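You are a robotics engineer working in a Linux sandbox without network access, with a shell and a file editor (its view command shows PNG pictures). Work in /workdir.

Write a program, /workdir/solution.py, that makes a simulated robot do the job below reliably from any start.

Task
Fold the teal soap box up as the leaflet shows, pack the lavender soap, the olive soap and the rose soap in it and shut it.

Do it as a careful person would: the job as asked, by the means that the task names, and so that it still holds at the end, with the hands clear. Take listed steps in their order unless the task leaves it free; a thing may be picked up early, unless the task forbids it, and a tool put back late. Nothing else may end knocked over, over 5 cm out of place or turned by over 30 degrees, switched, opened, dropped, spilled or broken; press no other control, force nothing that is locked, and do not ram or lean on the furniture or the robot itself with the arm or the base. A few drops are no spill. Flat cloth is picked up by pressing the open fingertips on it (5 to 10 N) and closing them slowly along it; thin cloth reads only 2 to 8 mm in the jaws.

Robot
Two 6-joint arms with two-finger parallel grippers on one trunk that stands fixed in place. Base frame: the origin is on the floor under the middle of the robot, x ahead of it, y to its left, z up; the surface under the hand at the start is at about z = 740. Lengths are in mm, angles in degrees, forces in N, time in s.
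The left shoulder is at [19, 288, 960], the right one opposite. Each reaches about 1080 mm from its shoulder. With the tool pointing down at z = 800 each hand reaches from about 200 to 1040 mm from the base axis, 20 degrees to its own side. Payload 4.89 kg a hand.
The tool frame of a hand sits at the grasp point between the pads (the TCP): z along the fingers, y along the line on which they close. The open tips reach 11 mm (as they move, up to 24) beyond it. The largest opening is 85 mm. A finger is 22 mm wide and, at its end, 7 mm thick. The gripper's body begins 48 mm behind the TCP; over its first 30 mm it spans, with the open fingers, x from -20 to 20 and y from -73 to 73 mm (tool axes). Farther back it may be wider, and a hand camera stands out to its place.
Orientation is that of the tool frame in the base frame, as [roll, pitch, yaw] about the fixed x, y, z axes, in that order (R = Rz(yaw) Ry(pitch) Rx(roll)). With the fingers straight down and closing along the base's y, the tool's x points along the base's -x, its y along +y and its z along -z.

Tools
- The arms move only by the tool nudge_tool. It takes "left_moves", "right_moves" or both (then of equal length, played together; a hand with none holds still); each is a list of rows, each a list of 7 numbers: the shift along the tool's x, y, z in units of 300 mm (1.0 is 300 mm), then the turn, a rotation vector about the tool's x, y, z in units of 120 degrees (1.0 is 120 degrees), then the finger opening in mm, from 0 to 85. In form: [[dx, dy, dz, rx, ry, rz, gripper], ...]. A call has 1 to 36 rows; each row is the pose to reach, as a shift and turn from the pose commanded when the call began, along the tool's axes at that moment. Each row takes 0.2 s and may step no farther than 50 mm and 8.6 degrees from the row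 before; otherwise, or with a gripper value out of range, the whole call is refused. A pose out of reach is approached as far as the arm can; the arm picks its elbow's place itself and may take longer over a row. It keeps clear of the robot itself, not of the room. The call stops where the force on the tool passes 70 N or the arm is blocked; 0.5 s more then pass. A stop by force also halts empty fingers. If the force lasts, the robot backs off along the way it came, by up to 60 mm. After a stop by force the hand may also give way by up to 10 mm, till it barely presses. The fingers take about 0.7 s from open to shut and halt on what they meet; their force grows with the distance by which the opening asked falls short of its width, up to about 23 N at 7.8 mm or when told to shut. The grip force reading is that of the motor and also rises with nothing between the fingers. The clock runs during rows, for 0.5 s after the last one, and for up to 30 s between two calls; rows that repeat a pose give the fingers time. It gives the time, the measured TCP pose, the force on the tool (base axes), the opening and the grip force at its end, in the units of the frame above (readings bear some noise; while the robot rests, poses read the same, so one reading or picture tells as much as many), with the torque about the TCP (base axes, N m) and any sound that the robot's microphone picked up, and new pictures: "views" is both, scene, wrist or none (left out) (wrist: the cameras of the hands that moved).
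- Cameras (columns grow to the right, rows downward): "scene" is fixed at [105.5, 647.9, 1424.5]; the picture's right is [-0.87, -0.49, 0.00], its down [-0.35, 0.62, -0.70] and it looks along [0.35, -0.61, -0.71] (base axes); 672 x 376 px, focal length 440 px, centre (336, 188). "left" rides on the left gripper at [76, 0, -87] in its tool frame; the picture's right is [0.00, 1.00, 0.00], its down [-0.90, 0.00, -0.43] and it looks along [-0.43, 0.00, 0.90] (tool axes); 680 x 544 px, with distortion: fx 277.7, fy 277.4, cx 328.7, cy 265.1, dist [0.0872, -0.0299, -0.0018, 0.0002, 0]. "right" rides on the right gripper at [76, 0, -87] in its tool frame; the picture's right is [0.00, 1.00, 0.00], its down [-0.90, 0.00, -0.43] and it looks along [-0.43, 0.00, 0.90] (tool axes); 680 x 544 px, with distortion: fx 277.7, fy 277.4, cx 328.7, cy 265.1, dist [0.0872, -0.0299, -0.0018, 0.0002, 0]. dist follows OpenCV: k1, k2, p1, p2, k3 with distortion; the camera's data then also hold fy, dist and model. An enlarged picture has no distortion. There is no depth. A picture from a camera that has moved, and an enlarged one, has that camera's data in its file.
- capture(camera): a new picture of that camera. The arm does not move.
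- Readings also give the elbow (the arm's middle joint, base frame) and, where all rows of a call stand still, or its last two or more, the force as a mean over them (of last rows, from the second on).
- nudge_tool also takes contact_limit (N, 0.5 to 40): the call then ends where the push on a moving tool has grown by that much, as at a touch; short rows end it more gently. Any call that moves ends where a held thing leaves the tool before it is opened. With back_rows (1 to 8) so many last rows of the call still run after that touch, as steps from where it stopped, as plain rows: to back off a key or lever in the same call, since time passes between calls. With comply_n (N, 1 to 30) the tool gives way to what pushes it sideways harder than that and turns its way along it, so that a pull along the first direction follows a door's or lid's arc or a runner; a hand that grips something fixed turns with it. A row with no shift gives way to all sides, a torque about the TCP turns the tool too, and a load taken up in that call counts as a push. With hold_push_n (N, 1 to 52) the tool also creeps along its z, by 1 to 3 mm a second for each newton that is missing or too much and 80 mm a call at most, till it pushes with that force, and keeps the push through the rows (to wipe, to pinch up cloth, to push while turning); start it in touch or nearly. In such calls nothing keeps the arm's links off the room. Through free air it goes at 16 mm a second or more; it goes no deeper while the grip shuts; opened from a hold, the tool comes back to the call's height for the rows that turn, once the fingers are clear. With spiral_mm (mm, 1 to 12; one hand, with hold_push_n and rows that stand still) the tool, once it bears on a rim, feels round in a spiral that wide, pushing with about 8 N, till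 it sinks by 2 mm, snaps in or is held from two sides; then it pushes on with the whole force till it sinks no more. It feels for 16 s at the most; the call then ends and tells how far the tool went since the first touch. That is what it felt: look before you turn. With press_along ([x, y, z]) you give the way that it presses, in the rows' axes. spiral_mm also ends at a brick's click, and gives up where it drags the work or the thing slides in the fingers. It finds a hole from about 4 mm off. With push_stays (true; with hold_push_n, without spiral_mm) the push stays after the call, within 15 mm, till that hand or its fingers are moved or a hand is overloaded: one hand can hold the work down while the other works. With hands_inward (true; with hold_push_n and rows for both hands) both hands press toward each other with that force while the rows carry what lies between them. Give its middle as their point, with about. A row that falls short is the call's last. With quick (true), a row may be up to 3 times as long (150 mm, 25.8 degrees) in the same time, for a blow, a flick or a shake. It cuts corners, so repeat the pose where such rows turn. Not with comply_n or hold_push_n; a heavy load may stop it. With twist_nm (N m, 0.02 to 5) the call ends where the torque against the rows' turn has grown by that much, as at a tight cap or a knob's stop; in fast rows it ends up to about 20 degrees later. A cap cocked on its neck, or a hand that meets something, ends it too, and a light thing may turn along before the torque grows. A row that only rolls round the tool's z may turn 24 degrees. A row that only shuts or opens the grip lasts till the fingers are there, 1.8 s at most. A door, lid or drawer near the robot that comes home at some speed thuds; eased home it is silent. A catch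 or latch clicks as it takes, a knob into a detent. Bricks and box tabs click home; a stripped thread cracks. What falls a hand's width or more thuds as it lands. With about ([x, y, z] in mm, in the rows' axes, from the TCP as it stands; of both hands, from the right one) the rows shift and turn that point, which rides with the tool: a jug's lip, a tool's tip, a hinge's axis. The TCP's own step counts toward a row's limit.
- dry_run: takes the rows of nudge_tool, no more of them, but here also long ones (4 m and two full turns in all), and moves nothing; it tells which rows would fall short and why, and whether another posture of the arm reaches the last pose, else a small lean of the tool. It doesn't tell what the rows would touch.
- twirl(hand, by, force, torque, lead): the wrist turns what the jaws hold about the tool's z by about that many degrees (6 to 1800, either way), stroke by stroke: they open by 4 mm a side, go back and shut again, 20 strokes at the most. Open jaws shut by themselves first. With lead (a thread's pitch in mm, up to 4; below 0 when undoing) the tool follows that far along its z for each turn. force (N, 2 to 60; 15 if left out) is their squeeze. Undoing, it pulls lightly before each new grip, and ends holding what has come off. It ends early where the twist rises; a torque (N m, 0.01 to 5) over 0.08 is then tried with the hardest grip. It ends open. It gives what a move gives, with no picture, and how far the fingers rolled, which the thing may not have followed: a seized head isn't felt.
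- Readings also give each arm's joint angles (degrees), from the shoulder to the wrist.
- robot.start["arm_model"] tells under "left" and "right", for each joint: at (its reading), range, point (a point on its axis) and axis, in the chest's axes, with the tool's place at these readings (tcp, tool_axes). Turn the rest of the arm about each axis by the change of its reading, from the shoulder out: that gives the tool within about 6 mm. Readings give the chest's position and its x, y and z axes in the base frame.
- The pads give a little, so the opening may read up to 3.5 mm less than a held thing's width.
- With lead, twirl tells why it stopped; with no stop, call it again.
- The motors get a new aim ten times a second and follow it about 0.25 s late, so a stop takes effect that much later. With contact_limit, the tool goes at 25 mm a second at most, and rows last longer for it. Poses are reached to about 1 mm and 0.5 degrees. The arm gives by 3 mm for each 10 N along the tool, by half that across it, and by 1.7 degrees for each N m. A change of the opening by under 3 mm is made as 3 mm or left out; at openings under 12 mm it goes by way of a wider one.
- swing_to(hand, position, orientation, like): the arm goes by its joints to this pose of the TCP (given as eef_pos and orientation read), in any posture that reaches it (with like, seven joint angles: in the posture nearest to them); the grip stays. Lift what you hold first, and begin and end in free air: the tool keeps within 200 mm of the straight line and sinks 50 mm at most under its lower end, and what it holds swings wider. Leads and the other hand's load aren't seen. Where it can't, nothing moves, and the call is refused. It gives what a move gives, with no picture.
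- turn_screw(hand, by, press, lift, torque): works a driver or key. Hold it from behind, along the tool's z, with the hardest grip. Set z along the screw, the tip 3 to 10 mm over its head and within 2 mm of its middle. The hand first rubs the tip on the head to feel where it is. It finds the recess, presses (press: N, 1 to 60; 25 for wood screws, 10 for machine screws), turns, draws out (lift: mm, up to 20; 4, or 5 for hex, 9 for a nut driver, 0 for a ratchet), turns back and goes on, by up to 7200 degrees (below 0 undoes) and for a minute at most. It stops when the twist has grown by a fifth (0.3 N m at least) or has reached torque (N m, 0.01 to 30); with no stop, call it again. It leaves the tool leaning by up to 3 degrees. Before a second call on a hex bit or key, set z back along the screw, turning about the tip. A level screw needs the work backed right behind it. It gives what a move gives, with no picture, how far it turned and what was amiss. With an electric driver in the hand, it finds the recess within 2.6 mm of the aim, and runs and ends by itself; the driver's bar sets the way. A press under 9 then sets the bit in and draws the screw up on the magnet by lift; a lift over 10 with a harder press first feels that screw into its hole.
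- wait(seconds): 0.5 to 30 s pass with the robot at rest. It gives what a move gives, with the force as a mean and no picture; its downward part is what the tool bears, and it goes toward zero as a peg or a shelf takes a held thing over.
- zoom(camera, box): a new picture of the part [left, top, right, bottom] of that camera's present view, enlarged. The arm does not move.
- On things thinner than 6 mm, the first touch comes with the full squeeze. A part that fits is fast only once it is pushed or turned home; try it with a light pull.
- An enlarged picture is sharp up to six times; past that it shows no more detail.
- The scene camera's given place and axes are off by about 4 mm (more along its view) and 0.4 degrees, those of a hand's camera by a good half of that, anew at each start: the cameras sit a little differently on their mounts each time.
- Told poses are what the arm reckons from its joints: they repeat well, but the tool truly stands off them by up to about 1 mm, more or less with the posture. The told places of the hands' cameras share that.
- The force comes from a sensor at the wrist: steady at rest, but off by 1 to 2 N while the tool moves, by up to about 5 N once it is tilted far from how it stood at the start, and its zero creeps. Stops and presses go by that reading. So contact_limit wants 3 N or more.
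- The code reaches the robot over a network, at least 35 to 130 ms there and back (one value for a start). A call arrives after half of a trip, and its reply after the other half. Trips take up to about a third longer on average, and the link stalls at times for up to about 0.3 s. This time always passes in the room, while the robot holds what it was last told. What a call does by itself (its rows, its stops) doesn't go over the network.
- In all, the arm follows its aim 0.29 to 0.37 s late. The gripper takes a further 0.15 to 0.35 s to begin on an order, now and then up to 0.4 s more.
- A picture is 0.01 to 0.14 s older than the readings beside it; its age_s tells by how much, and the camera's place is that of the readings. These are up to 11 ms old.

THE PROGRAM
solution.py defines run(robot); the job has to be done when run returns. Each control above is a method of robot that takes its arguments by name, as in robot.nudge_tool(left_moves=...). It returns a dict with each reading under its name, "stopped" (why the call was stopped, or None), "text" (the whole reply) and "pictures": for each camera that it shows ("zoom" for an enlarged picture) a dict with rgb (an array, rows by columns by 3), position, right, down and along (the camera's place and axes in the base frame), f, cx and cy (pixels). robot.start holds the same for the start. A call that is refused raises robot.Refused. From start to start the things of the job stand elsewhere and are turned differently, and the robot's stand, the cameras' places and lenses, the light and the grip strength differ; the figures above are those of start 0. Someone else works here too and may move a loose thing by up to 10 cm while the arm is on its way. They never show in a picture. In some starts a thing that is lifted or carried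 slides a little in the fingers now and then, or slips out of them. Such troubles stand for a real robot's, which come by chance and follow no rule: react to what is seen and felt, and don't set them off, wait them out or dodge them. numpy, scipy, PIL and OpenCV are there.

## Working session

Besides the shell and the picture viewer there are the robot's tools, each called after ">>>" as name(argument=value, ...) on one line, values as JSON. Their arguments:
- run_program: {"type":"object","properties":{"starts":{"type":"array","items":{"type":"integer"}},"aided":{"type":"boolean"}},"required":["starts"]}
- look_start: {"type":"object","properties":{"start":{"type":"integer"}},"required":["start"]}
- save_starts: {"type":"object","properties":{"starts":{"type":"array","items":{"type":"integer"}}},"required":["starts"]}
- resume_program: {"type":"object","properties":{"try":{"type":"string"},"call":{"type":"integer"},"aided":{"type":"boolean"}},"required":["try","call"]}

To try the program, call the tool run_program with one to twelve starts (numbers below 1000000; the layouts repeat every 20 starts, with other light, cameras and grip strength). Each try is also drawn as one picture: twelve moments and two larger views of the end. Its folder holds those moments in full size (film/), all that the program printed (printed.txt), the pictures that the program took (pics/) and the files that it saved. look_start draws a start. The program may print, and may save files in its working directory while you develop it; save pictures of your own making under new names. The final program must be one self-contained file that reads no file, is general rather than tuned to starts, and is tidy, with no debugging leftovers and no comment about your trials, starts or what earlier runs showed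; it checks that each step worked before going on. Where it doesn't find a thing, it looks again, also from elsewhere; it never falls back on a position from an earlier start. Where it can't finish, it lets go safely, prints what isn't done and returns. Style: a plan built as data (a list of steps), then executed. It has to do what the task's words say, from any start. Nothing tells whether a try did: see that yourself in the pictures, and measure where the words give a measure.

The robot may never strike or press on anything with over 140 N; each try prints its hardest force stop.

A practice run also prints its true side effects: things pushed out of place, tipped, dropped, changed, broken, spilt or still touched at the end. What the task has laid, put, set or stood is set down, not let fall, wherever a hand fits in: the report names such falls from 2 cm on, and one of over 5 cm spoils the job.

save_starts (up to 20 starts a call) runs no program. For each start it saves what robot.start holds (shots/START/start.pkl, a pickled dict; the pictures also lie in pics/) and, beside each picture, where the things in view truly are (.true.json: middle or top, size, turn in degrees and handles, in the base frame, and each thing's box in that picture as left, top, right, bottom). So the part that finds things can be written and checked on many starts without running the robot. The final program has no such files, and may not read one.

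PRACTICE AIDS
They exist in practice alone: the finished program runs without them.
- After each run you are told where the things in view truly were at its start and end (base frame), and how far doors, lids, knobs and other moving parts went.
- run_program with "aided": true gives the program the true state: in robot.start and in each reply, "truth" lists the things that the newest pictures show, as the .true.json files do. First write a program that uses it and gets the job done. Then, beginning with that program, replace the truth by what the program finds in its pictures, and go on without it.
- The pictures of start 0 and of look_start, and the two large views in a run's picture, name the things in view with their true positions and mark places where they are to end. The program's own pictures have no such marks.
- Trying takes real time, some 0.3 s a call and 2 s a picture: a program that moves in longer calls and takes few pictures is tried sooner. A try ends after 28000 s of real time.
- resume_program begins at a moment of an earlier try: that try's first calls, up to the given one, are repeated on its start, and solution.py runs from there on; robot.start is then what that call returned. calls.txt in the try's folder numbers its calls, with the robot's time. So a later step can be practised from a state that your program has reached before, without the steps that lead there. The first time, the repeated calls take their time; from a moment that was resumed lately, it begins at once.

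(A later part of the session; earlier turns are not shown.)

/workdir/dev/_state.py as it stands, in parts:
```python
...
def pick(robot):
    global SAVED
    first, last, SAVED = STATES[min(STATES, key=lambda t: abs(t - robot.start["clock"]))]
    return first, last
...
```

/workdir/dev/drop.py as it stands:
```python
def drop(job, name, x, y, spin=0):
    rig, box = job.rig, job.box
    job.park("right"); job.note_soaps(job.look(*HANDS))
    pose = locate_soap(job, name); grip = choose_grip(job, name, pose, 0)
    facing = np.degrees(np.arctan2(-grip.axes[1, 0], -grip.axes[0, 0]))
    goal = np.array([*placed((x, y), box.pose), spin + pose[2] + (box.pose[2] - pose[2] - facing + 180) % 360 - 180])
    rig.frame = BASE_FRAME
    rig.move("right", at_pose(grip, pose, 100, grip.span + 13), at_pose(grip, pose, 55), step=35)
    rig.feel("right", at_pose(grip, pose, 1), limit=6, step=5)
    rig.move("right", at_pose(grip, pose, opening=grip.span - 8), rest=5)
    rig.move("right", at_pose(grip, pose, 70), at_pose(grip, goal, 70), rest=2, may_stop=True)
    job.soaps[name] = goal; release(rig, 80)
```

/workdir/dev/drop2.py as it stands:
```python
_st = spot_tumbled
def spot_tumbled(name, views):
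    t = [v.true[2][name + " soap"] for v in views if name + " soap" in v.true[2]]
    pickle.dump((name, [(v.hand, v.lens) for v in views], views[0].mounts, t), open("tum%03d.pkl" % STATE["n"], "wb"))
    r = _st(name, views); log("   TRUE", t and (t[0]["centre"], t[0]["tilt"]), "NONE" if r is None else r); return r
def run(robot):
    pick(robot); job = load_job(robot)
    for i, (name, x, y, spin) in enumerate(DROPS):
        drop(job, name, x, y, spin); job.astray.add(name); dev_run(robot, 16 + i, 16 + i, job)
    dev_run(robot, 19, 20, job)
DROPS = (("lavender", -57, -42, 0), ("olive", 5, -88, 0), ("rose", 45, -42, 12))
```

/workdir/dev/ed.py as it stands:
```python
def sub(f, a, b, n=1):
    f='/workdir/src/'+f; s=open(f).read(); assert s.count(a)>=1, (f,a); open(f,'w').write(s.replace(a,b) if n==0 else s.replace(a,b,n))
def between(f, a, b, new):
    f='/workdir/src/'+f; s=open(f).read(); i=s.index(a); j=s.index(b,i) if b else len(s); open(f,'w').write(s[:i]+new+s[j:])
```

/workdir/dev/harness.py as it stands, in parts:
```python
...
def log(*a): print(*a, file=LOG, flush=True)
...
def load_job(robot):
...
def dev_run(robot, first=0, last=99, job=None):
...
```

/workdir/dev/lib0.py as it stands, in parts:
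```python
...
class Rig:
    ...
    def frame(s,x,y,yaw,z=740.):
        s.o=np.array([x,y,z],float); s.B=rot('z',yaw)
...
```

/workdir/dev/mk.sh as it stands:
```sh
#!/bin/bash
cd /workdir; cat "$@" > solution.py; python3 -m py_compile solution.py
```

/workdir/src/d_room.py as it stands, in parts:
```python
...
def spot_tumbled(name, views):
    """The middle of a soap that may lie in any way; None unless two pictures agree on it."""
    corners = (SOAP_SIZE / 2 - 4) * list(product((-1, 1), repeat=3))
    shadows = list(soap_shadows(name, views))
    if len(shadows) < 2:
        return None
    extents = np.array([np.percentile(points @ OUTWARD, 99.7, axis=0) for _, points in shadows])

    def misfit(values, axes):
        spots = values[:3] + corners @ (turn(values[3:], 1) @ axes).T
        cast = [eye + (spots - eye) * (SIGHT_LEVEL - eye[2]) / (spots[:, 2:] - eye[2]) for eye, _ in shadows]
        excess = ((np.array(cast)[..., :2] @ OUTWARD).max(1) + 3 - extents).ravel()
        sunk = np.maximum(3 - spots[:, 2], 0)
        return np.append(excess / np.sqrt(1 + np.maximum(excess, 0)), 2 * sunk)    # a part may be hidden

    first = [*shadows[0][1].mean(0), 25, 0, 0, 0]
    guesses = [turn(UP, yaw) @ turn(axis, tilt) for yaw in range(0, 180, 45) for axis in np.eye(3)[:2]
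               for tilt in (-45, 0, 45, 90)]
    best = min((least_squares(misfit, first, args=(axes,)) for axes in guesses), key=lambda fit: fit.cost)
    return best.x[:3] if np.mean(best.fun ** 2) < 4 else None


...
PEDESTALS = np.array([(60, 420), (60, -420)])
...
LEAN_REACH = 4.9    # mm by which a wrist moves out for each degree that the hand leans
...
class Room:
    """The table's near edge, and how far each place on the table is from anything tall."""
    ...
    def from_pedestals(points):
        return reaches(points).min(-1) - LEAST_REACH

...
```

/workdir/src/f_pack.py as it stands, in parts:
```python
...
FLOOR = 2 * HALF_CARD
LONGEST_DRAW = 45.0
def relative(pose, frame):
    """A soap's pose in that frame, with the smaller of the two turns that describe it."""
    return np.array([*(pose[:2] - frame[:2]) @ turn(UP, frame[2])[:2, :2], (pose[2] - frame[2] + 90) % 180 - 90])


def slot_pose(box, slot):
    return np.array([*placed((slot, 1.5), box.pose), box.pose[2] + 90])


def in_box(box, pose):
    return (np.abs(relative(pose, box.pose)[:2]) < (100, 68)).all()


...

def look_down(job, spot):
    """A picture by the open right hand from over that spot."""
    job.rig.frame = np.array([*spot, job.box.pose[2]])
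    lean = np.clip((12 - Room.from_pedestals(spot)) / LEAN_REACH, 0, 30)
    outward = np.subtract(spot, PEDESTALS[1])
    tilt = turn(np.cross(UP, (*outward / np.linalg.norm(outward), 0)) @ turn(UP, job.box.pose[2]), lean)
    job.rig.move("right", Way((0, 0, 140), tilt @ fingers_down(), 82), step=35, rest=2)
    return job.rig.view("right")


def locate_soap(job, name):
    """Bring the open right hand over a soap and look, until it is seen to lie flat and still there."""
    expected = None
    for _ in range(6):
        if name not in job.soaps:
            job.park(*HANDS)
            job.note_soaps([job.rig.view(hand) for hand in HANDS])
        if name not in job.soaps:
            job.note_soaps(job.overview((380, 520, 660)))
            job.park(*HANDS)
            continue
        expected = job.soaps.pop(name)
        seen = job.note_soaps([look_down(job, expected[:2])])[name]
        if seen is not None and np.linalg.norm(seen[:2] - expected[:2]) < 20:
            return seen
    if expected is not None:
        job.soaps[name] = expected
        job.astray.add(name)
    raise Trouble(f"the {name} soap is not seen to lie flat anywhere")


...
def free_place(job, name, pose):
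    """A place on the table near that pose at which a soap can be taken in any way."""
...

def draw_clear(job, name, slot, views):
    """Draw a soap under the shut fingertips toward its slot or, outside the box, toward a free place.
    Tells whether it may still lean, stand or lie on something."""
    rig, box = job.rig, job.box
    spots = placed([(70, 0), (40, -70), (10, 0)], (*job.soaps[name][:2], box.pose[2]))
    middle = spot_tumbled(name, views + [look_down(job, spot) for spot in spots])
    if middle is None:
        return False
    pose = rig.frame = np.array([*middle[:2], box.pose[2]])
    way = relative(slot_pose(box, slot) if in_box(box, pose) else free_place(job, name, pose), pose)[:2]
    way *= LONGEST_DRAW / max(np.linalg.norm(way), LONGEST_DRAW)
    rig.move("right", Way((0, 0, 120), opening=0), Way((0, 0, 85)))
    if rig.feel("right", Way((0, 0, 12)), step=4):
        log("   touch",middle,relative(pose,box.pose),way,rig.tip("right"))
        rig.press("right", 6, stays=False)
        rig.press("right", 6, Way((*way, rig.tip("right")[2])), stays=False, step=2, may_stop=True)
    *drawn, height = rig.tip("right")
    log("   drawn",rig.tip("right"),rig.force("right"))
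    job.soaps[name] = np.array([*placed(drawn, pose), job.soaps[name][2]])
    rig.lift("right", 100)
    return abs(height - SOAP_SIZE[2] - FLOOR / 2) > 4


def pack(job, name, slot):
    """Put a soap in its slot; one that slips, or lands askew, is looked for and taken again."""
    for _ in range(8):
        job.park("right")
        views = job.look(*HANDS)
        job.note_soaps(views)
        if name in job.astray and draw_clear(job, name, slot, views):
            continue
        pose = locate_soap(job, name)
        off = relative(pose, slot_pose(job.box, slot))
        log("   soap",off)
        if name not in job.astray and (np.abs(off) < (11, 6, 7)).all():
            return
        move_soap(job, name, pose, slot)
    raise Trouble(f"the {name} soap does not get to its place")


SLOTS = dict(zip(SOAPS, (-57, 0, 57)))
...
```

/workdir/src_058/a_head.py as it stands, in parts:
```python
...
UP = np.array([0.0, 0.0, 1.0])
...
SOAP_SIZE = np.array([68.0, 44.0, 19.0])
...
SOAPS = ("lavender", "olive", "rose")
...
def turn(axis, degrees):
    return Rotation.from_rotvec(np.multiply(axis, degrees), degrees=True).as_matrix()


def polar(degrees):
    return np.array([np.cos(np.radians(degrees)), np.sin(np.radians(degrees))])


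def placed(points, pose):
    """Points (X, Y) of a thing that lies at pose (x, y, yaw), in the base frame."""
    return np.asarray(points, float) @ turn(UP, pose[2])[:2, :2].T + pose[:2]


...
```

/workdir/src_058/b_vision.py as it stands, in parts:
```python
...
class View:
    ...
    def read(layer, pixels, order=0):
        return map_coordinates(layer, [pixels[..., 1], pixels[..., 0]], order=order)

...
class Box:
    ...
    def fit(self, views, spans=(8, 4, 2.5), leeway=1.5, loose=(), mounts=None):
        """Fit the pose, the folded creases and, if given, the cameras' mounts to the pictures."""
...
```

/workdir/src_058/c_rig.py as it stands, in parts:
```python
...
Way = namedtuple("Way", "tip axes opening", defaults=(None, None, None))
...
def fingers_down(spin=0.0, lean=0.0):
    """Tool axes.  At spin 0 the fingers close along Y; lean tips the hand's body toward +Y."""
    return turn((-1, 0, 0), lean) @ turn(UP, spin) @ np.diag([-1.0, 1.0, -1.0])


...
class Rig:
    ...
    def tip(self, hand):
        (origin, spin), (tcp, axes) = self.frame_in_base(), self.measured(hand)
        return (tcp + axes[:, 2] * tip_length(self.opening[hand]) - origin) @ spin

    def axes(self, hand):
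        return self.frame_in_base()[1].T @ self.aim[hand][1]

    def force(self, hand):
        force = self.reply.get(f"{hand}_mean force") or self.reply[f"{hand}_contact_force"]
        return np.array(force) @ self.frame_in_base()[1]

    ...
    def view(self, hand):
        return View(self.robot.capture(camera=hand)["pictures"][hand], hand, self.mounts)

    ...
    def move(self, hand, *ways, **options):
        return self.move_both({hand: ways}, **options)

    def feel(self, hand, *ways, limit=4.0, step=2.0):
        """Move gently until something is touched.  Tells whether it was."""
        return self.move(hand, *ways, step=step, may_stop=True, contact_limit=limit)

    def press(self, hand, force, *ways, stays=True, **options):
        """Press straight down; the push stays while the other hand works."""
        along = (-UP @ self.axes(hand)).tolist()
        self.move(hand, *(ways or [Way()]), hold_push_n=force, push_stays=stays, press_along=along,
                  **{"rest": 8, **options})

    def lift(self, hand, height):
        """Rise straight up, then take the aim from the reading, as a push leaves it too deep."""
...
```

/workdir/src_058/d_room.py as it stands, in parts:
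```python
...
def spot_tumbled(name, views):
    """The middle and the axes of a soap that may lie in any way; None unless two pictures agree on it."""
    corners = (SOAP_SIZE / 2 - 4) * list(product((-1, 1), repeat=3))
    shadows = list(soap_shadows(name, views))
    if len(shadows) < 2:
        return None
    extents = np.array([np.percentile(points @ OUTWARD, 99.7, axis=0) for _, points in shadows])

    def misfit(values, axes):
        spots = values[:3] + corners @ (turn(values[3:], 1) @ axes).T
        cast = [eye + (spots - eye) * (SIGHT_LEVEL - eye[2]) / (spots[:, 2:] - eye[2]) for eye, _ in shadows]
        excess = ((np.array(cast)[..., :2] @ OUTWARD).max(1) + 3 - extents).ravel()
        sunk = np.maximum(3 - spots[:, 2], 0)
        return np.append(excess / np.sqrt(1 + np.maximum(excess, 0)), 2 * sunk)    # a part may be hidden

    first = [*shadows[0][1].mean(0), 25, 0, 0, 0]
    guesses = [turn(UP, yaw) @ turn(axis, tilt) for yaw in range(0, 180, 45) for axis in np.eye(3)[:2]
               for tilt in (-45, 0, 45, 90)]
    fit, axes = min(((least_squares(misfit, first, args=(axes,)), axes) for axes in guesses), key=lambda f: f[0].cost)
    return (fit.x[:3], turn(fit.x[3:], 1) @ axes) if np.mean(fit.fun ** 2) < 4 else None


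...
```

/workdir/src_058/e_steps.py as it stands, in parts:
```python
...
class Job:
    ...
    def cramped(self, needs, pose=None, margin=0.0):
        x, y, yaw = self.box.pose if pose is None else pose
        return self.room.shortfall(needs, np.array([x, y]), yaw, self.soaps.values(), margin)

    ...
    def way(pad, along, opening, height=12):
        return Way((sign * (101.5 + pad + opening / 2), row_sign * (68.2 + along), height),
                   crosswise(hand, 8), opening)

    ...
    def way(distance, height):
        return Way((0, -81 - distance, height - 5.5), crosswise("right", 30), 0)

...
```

>>> resume_program(try="056_start101", call=285, aided=true)

```text
start 101: the program ran to its end; ended at 1897 s after 600 calls; force stops 0; side effects: rose soap was let fall 4 cm into its place; picture: runs/061_start101/film.png
truly, at the start (base frame, mm): teal soap box middle [602.0, 140.0, 741.0], turned -2.0 degrees; lavender soap middle [445.0, -235.0, 749.0], turned -113.0 degrees; teal soap box inside top [602.0, 141.0, 743.0], turned -2.0 degrees; olive soap middle [505.0, -77.0, 749.0], turned 75.0 degrees; rose soap middle [629.0, -114.0, 749.0], turned 95.0 degrees; teal soap box lid middle [609.0, 323.0, 741.0], turned to -0.0 degrees (shut 90.0, open 0.0); teal soap box back wall middle [605.0, 234.0, 741.0], turned to -0.0 degrees (shut 90.0, open 0.0); teal soap box left lid wing middle [495.0, 330.0, 741.0], turned to 0.0 degrees (shut 90.0, open 0.0); teal soap box lid flap middle [612.0, 407.0, 741.0], turned to 0.0 degrees (shut 90.0, open 0.0); teal soap box left back ear middle [481.0, 238.0, 741.0], turned to 0.0 degrees (shut 90.0, open 0.0); teal soap box right lid wing middle [723.0, 321.0, 741.0], turned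 to 0.0 degrees (shut 90.0, open 0.0); teal soap box right back ear middle [729.0, 229.0, 741.0], turned to 0.0 degrees (shut 90.0, open 0.0); teal soap box left side middle [478.0, 144.0, 741.0], turned to 0.0 degrees (shut 90.0, open 0.0); teal soap box right side middle [726.0, 135.0, 741.0], turned to 0.0 degrees (shut 90.0, open 0.0); teal soap box front wall middle [599.0, 45.0, 741.0], turned to -0.0 degrees (shut 90.0, open 0.0); teal soap box inner wall middle [597.0, -6.0, 741.0], turned to 0.0 degrees (shut 90.0, open 0.0)
truly, at the end (base frame, mm): teal soap box middle [596.0, 165.0, 741.0], turned -2.0 degrees; lavender soap middle [536.0, 169.0, 752.0], turned -92.0 degrees; teal soap box inside top [596.0, 167.0, 743.0], turned -2.0 degrees; olive soap middle [598.0, 167.0, 752.0], turned 88.0 degrees; rose soap middle [645.0, 162.0, 777.0], turned -91.0 degrees; teal soap box right side middle [698.0, 162.0, 764.0], turned to 89.4 degrees (shut 90.0, open 0.0); teal soap box wall top middle [594.0, 96.0, 787.0], turned to 88.5 degrees (shut 90.0, open 0.0); teal soap box right back ear middle [675.0, 231.0, 764.0], turned to 90.0 degrees (shut 90.0, open 0.0); teal soap box right front ear middle [667.0, 94.0, 764.0], turned to 89.6 degrees (shut 90.0, open 0.0); teal soap box inner wall middle [594.0, 100.0, 765.0], turned to 90.5 degrees (shut 90.0, open 0.0); teal soap box front wall middle [594.0, 93.0, 764.0], turned to 89.3 degrees (shut 90.0, open 0.0); teal soap box back wall middle [599.0, 253.0, 757.0], turned to 42.2 degrees (shut 90.0, open 0.0); teal soap box right lid wing middle [697.0, 307.0, 831.0], turned to 93.2 degrees (shut 90.0, open 0.0); teal soap box lid flap middle [603.0, 367.0, 880.0], turned to 51.4 degrees (shut 90.0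, open 0.0); teal soap box lid middle [601.0, 319.0, 817.0], turned to 0.2 degrees (shut 90.0, open 0.0); teal soap box left back ear middle [522.0, 235.0, 764.0], turned to 91.3 degrees (shut 90.0, open 0.0)
truly, parts that move: teal soap box lid turns from 90 (shut) to 0 (open) degrees: -0 at the start, -0 to 0.4 on the way, 0.2 at the end; teal soap box back wall turns from 90 (shut) to 0 (open) degrees: -0 at the start, -0 to 42.3 on the way, 42.2 at the end; teal soap box left lid wing turns from 90 (shut) to 0 (open) degrees: 0 at the start, 0 to 91.8 on the way, 91.7 at the end; teal soap box lid flap turns from 90 (shut) to 0 (open) degrees: 0 at the start, 0 to 51.5 on the way, 51.4 at the end; teal soap box left back ear turns from 90 (shut) to 0 (open) degrees: 0 at the start, 0 to 91.4 on the way, 91.3 at the end; teal soap box right lid wing turns from 90 (shut) to 0 (open) degrees: 0 at the start, 0 to 93.3 on the way, 93.2 at the end; teal soap box right back ear turns from 90 (shut) to 0 (open) degrees: 0 at the start, 0 to 90 on the way, 90 at the end; teal soap box left side turns from 90 (shut) to 0 (open) degrees: 0 at the start, 0 to 89.9 on the way, 89.9 at the end
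pack the rose soap: the rose soap does not get to its place
pack the rose soap: the rose soap does not get to its place
see that all soaps lie in their places: the rose soap does not get to its place
see that all soaps lie in their places: the rose soap does not get to its place
```

```bash
cd /workdir; wc -l runs/061*/log.txt; head -70 runs/061*/log.txt | cut -c1-150
```

```text
132 runs/061_start101/log.txt
16 pack t777.7
   TRUE ([525.0, 140.0, 752.0], 0) [524.3 140.1  16.1]
   touch [524.3 140.1  16.1] [-69.  -25.8   0. ] [12.  27.3] [ 0.   0.1 21.6]
   drawn [13.2 26.5 21.4] [-0.7 -2.1  6.1]
   soap [-2.3 -3.7  0. ]
   grip [540.8 164.6  88.2] [0.  0.  4.8] 68.0 -1.00 [537.1 167.   88.2]
   held 68.0 [-0.1  0.8 -1. ]
   carried 68.0 [ 0.   0.5 -1.8] [537.3 167.2  22.5] None
   down 2.5180265357513463
   soap [-1.9  0.6 -0.8]
done t838.1
end {'flap': 51.5, 'wt': 88.5, 'lid': 0.3, 'fw': 93.2, 'nw': 91.8, 'FW': 89.3, 'iw': 90.6, 'ns': 89.9, 'fs': 89.7, 'bw': 42.2, 'fbe': 90.0, 'nbe': 91.
17 pack t862.4
   TRUE ([512.0, -1.0, 749.0], 180) [511.4  -2.6  10. ]
   touch [511.4  -2.6  10. ] [ -77.4 -169.     0. ] [-3.3 -1.5] [-0.1  0.1 18.4]
   drawn [-2.  -0.8 18.4] [1.5 1.9 5.6]
   soap [-172.1   79.3  -83.3]
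   grip [ 509.4   -4.2 -175.1] [0. 0. 2.] 68.0 -1.00 [ 594.1  165.3 -271.8]
   held 68.0 [ 0.3  1.1 -1.1]
   carried 68.0 [-0.2  0.3 -1.1] [594.5 165.4  71.4] None
   down 4.117940715593022
   soap [-2.1 -3.3 -0.6]
done t932.0
end {'flap': 51.5, 'wt': 88.5, 'lid': 0.3, 'fw': 93.2, 'nw': 91.8, 'FW': 89.3, 'iw': 90.5, 'ns': 89.9, 'fs': 89.7, 'bw': 42.2, 'fbe': 90.0, 'nbe': 91.
18 pack t956.4
   TRUE ([662.0, 139.0, 782.0], 90) [661.7 137.3  42.8]
   touch [661.7 137.3  42.8] [ 68.1 -24.4   0. ] [-11.1  25.9] [ 0.4 -0.3 80.5]
   drawn [-11.2  26.9  83.2] [-0.4  1.5  5.6]
   TRUE ([641.0, 161.0, 777.0], 90) [640.6 160.3  39. ]
   touch [640.6 160.3  39. ] [46.1 -2.1  0. ] [10.9  3.6] [ 0.1 -0.3 70.3]
   drawn [ 9.8  5.  72. ] [-2.8  2.7  6.2]
   TRUE ([643.0, 161.0, 777.0], 90) [643.3 160.   39.4]
   touch [643.3 160.   39.4] [49.  -2.3  0. ] [8.  3.8] [-0.   0.2 70.4]
   drawn [ 6.9  4.8 72. ] [-2.7  2.1  6.4]
   TRUE ([643.0, 161.0, 777.0], 90) [643.3 159.8  39.5]
   touch [643.3 159.8  39.5] [48.9 -2.6  0. ] [8.1 4.1] [ 0.1  0.3 70.4]
   drawn [ 6.9  5.2 71.8] [-3.2  2.3  6. ]
   TRUE ([644.0, 161.0, 777.0], 90) [643.3 159.9  39.5]
   touch [643.3 159.9  39.5] [48.8 -2.5  0. ] [8.2 4. ] [-0.   0.6 70.4]
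   drawn [ 7.7  5.4 72.2] [-3.4  2.8  6. ]
   TRUE ([644.0, 161.0, 777.0], 90) [643.6 159.5  39.7]
   touch [643.6 159.5  39.7] [49.1 -2.9  0. ] [7.9 4.4] [ 0.1 -0.3 70.3]
   drawn [ 7.5  5.1 72.2] [-2.6  2.3  6.3]
   TRUE ([644.0, 161.0, 777.0], 90) [643.8 159.7  39.5]
   touch [643.8 159.7  39.5] [49.2 -2.8  0. ] [7.8 4.3] [-0.4 -0.7 70.3]
   drawn [ 7.6  4.9 72.1] [-2.9  2.1  6.2]
   TRUE ([644.0, 161.0, 777.0], 90) [644.1 159.4  39.6]
   touch [644.1 159.4  39.6] [49.5 -3.   0. ] [7.5 4.5] [ 0.1  0.2 70. ]
   drawn [ 6.9  5.1 71.8] [-2.8  2.5  6.5]
TROUBLE the rose soap does not get to its place
   TRUE ([644.0, 161.0, 777.0], 90) [644.4 159.2  39.3]
   touch [644.4 159.2  39.3] [49.6 -3.   0. ] [7.4 4.5] [ 0.3  0.5 70.3]
   drawn [ 6.8  5.1 71.8] [-3.1  2.6  6.1]
   TRUE ([645.0, 161.0, 777.0], 90) [644.5 159.3  39.6]
   touch [644.5 159.3  39.6] [49.7 -3.2  0. ] [7.3 4.7] [ 0.8  0.3 70.2]
   drawn [ 6.9  4.6 71.7] [-2.   0.7  6.4]
   TRUE ([645.0, 161.0, 777.0], 90) [644.4 159.2  39.7]
   touch [644.4 159.2  39.7] [49.6 -3.4  0. ] [7.4 4.9] [ 0.7 -0.2 70.4]
   drawn [ 7.5  4.9 71.9] [-1.  -0.   6.3]
   TRUE ([645.0, 161.0, 777.0], 90) [644.5 159.4  39.4]
   touch [644.5 159.4  39.4] [49.7 -3.1  0. ] [7.3 4.6] [ 0.1  0.1 70.2]
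   drawn [ 7.2  5.1 71.9] [-2.1  0.9  6.2]
   TRUE ([645.0, 161.0, 777.0], 90) [644.4 159.3  39.6]
   touch [644.4 159.3  39.6] [49.7 -3.3  0. ] [7.3 4.8] [ 0.6 -0.1 70.3]
   drawn [ 7.3  4.7 71.8] [-1.6  1.2  6.4]
   TRUE ([645.0, 161.0, 777.0], 90) [644.4 159.3  39.6]
   touch [644.4 159.3  39.6] [49.6 -3.4  0. ] [7.4 4.9] [ 0.2 -0.  70.1]
   drawn [ 7.4  5.3 72.1] [-1.2  0.8  6.5]
   TRUE ([645.0, 161.0, 777.0], 90) [644.5 159.2  39.9]
   touch [644.5 159.2  39.9] [49.5 -3.6  0. ] [7.5 5.1] [ 0.4  0.3 70.3]
```

```bash
cd /workdir; python3 - <<'E'
exec(open('/workdir/dev/ed.py').read())
between('f_pack.py','def look_down','def locate_soap','''def hover(job, pose, opening):
    """Bring the right hand over a pose, which becomes the frame; it leans where its arm would be cramped."""
    job.rig.frame = np.array(pose)
    lean = np.clip((12 - Room.from_pedestals(job.rig.frame[:2])) / LEAN_REACH, 0, 30)
    outward = pose[:2] - PEDESTALS[1]
    tilt = turn(np.cross(UP, (*outward / np.linalg.norm(outward), 0)) @ turn(UP, pose[2]), lean)
    job.rig.move("right", Way((0, 0, 140), tilt @ fingers_down(), opening), step=35, rest=2)


def look_down(job, spot):
    hover(job, (*spot, job.box.pose[2]), 82)
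    return job.rig.view("right")


''')
between('f_pack.py','def draw_clear','def pack(','''def draw_clear(job, name, slot, views):
    """Draw a soap under the shut fingertips toward its slot or, outside the box, toward a free place;
    one that stands is tipped over that way.  Tells whether it may still not lie flat."""
    rig, box = job.rig, job.box
    spots = placed([(70, 0), (40, -70), (10, 0)], (*job.soaps[name][:2], box.pose[2]))
    found = spot_tumbled(name, views + [look_down(job, spot) for spot in spots])
    if found is None:
        return False
    middle, face = found
    pose = np.array([*middle[:2], box.pose[2]])
    x, y, _ = (slot_pose(box, slot) if in_box(box, pose) else free_place(job, name, pose)) - pose
    if abs(face[2]) < 0.4:
        x, y = np.copysign(LONGEST_DRAW, face[:2] @ (x, y)) * face[:2]
    heading = np.degrees(np.arctan2(y, x))
    pose[2] += (heading - pose[2]) % 180 - 90
    ahead = polar(heading - pose[2])
    start, end = 7 * ahead, (7 + min(np.hypot(x, y), LONGEST_DRAW)) * ahead
    hover(job, pose, 0)
    rig.move("right", Way((*start, middle[2] + 55)))
    if rig.feel("right", Way((*start, 12)), step=4):
        log("   touch",middle,face*100,relative(pose,box.pose),end,rig.tip("right"))
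        rig.press("right", 6, stays=False)
        rig.press("right", 6, Way((*end, rig.tip("right")[2])), stays=False, step=2, may_stop=True)
    height = rig.tip("right")[2]
    log("   drawn",rig.tip("right"),rig.force("right"))
    job.soaps[name][:2] = placed(end - start, pose)
    rig.lift("right", 100)
    return abs(height - SOAP_SIZE[2] - FLOOR / 2) > 4


''')
sub('d_room.py','"""The middle of a soap that may lie in any way; None unless two pictures agree on it."""','"""The middle of a soap that may lie in any way, and the normal of its broad faces; None unless two\n    pictures agree on it."""')
sub('d_room.py','''    best = min((least_squares(misfit, first, args=(axes,)) for axes in guesses), key=lambda fit: fit.cost)
    return best.x[:3] if np.mean(best.fun ** 2) < 4 else None''','''    fit, axes = min(((least_squares(misfit, first, args=(axes,)), axes) for axes in guesses), key=lambda f: f[0].cost)
    return (fit.x[:3], turn(fit.x[3:], 1) @ axes[:, 2]) if np.mean(fit.fun ** 2) < 4 else None''')
E
sed -i 's/"NONE" if r is None else r/"NONE" if r is None else ""/' dev/drop2.py
grep -n "956\.\|^18 " runs/061*/calls.txt | head -5; python3 dev/res.py 061_start101 18 20; cat > dev/t1.py <<'E'
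def run(robot):
    pick(robot); job = load_job(robot); job.astray.add("rose"); dev_run(robot, 18, 20, job)
E
dev/mk.sh src/*.py dev/harness.py dev/_state.py dev/drop.py dev/drop2.py dev/quiet.py dev/t1.py
```

```text
18:18 32.3 s nudge_tool
379:379 956.4 s nudge_tool
061_start101 838.1 [('325', '838.1', 'nudge_tool'), ('326', '838.2', 'capture')]
```

>>> resume_program(try="061_start101", call=379, aided=true)

```text
start 101: the program ran to its end; ended at 1169 s after 100 calls; force stops 0; side effects: none; picture: runs/062_start101/film.png
truly, at the start (base frame, mm): teal soap box middle [602.0, 140.0, 741.0], turned -2.0 degrees; lavender soap middle [445.0, -235.0, 749.0], turned -113.0 degrees; teal soap box inside top [602.0, 141.0, 743.0], turned -2.0 degrees; olive soap middle [505.0, -77.0, 749.0], turned 75.0 degrees; rose soap middle [629.0, -114.0, 749.0], turned 95.0 degrees; teal soap box lid middle [609.0, 323.0, 741.0], turned to -0.0 degrees (shut 90.0, open 0.0); teal soap box back wall middle [605.0, 234.0, 741.0], turned to -0.0 degrees (shut 90.0, open 0.0); teal soap box left lid wing middle [495.0, 330.0, 741.0], turned to 0.0 degrees (shut 90.0, open 0.0); teal soap box lid flap middle [612.0, 407.0, 741.0], turned to 0.0 degrees (shut 90.0, open 0.0); teal soap box left back ear middle [481.0, 238.0, 741.0], turned to 0.0 degrees (shut 90.0, open 0.0); teal soap box right lid wing middle [723.0, 321.0, 741.0], turned to 0.0 degrees (shut 90.0, open 0.0); teal soap box right back ear middle [729.0, 229.0, 741.0], turned to 0.0 degrees (shut 90.0, open 0.0); teal soap box left side middle [478.0, 144.0, 741.0], turned to 0.0 degrees (shut 90.0, open 0.0); teal soap box right side middle [726.0, 135.0, 741.0], turned to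 0.0 degrees (shut 90.0, open 0.0); teal soap box front wall middle [599.0, 45.0, 741.0], turned to -0.0 degrees (shut 90.0, open 0.0); teal soap box inner wall middle [597.0, -6.0, 741.0], turned to 0.0 degrees (shut 90.0, open 0.0)
truly, at the end (base frame, mm): teal soap box wall top middle [593.0, 95.0, 787.0], turned to 88.6 degrees (shut 90.0, open 0.0); teal soap box front wall middle [593.0, 91.0, 764.0], turned to 89.3 degrees (shut 90.0, open 0.0); teal soap box lid flap middle [594.0, 103.0, 768.0], turned to 86.5 degrees (shut 90.0, open 0.0); teal soap box inner wall middle [594.0, 99.0, 765.0], turned to 90.5 degrees (shut 90.0, open 0.0); teal soap box lid middle [595.0, 170.0, 786.0], turned to 93.0 degrees (shut 90.0, open 0.0); teal soap box left lid wing middle [499.0, 170.0, 769.0], turned to 91.6 degrees (shut 90.0, open 0.0); teal soap box left side middle [494.0, 166.0, 764.0], turned to 89.9 degrees (shut 90.0, open 0.0); teal soap box right side middle [697.0, 161.0, 764.0], turned to 89.5 degrees (shut 90.0, open 0.0); teal soap box back wall middle [597.0, 236.0, 764.0], turned to 87.2 degrees (shut 90.0, open 0.0); box leaflet middle [906.0, 167.0, 873.0], turned -87.0 degrees
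truly, parts that move: teal soap box lid turns from 90 (shut) to 0 (open) degrees: -0 at the start, -0 to 93 on the way, 93 at the end; teal soap box back wall turns from 90 (shut) to 0 (open) degrees: -0 at the start, -0 to 90.6 on the way, 87.2 at the end; teal soap box left lid wing turns from 90 (shut) to 0 (open) degrees: 0 at the start, 0 to 91.8 on the way, 91.6 at the end; teal soap box lid flap turns from 90 (shut) to 0 (open) degrees: 0 at the start, 0 to 101 on the way, 86.5 at the end; teal soap box left back ear turns from 90 (shut) to 0 (open) degrees: 0 at the start, 0 to 91.4 on the way, 89.5 at the end; teal soap box right lid wing turns from 90 (shut) to 0 (open) degrees: 0 at the start, 0 to 93.3 on the way, 93 at the end; teal soap box right back ear turns from 90 (shut) to 0 (open) degrees: 0 at the start, 0 to 90.1 on the way, 89.3 at the end; teal soap box left side turns from 90 (shut) to 0 (open) degrees: 0 at the start, 0 to 89.9 on the way, 89.9 at the end
```

```bash
cd /workdir; wc -l runs/062*/log.txt; head -50 runs/062*/log.txt | cut -c1-150
```

```text
29 runs/062_start101/log.txt
18 pack t956.4
   TRUE ([662.0, 139.0, 782.0], 90) 
   touch [661.7 137.1  42.8] [-74.9 -66.2   2.4] [ 68.  -24.5 -46.8] [ 0. 52.] [ 0.7  7.6 80.3]
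   drawn [-0.6 51.3 59.8] [-1.   0.7 -0.7]
   TRUE ([653.0, 148.0, 752.0], 180) 
   touch [652.4 147.4  14.5] [ 1.6  6.8 99.8] [ 58.4 -14.7   5. ] [ 0.  23.3] [ 0.5  7.3 21.4]
   drawn [ 0.9 22.2 21.5] [-1.3 -1.3  5.9]
   soap [-1.4 -1.8 21.9]
   grip [653.2 162.2 110.2] [0.  0.  4.8] 68.0 -1.00 [651.5 163.7  88.3]
   held 68.0 [-0.3  1.4 -1.1]
   carried 68.0 [ 0.1  0.9 -2. ] [652.  163.5  72.7] None
   down 4.317940715593068
   soap [-2.  -1.9 -0.4]
19 check_soaps t1056.5
   soap [-1.   0.5 -0. ]
   soap [0.1 3.4 4.8]
   soap [-2.  -1.7 -0.6]
20 shut t1086.5
    45 l[-1.3 24.1 97.9] F[-0.3 -0.5  2.8] r[ -0.6 -60.6  54.2] F[-6.2  0.3 18.9] {'lid': 43.6, 'flap': 51.4, 'bw': 90.6} [595. 164.]
    27 l[-0.8 13.3 81.5] F[-0.6 -1.5  4.3] r[   0.1 -116.1   81.2] F[-0.4  1.3 -1.1] {'lid': 61.5, 'flap': 51.4, 'bw': 90.6} [595. 163.]
    tuck l[-1.  15.1 83.6] F[-2.2  2.4  9.9] r[  0.1 -71.9  58.5] F[-0.5 -3.3 -0.8] {'lid': 59.1, 'flap': 94.6, 'bw': 90.2} [595. 163.]
    19 l[-0.7 11.2 74.4] F[-1.1  0.2  7.3] r[  0.4 -71.6  50.3] F[-0.8 -1.6 -1.4] {'lid': 70.1, 'flap': 101.0, 'bw': 89.7} [595. 163.]
    11 l[-0.8  9.  66.9] F[-1.   1.1  7.7] r[  0.4 -71.8  49.9] F[-1.1 -2.3 -2.4] {'lid': 78.1, 'flap': 99.8, 'bw': 89.5} [595. 163.]
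    off l[-0.8  9.1 66.3] F[-0.2  0.7  5.4] r[  -0.3 -129.9  120.5] F[-0.7  1.9 -1. ] {'lid': 78.9, 'flap': 95.7, 'bw': 89.6} [595. 163.]
    0 l[-1.   7.8 56.2] F[-0.6 -1.   3.8] r[  -0.3 -129.6  121. ] F[-0.5  2.  -1.1] {'lid': 90.6, 'flap': 89.1, 'bw': 88.5} [595. 163.]
    pressed l[ -0.4 291.2 231. ] F[-0.5 -1.4  0.8] r[  0.5 -44.6  47.1] F[-0.6  1.4  0.7] {'lid': 93.0, 'flap': 86.5, 'bw': 87.2} [595. 163.]
  L29 0.92 lid=90/93.0 
done t1168.5
end {'flap': 86.5, 'wt': 88.6, 'lid': 93.0, 'FW': 89.3, 'iw': 90.5, 'fw': 93.0, 'nw': 91.6, 'ns': 89.9, 'fs': 89.5, 'bw': 87.2, 'fbe': 89.3, 'nbe': 91
```

```bash
cd /workdir
cat > dev/t2.py <<'E'
def run(robot):
    job = dev_run(robot, 0, 15)
    rng = np.random.default_rng(int(abs(job.box.pose[0] * 100)))
    for i, name in enumerate(SOAPS):
        x, y, spin = SLOTS[name] + rng.uniform(-20, 20), rng.uniform(-92, -35), rng.uniform(-25, 25)
        log("DROP", name, np.array([x, y, spin]))
        drop(job, name, x, y, spin); job.astray.add(name); dev_run(robot, 16 + i, 16 + i, job)
    dev_run(robot, 19, 20, job)
E
dev/mk.sh src/*.py dev/harness.py dev/drop.py dev/drop2.py dev/t2.py
```

```text
(no output)
```

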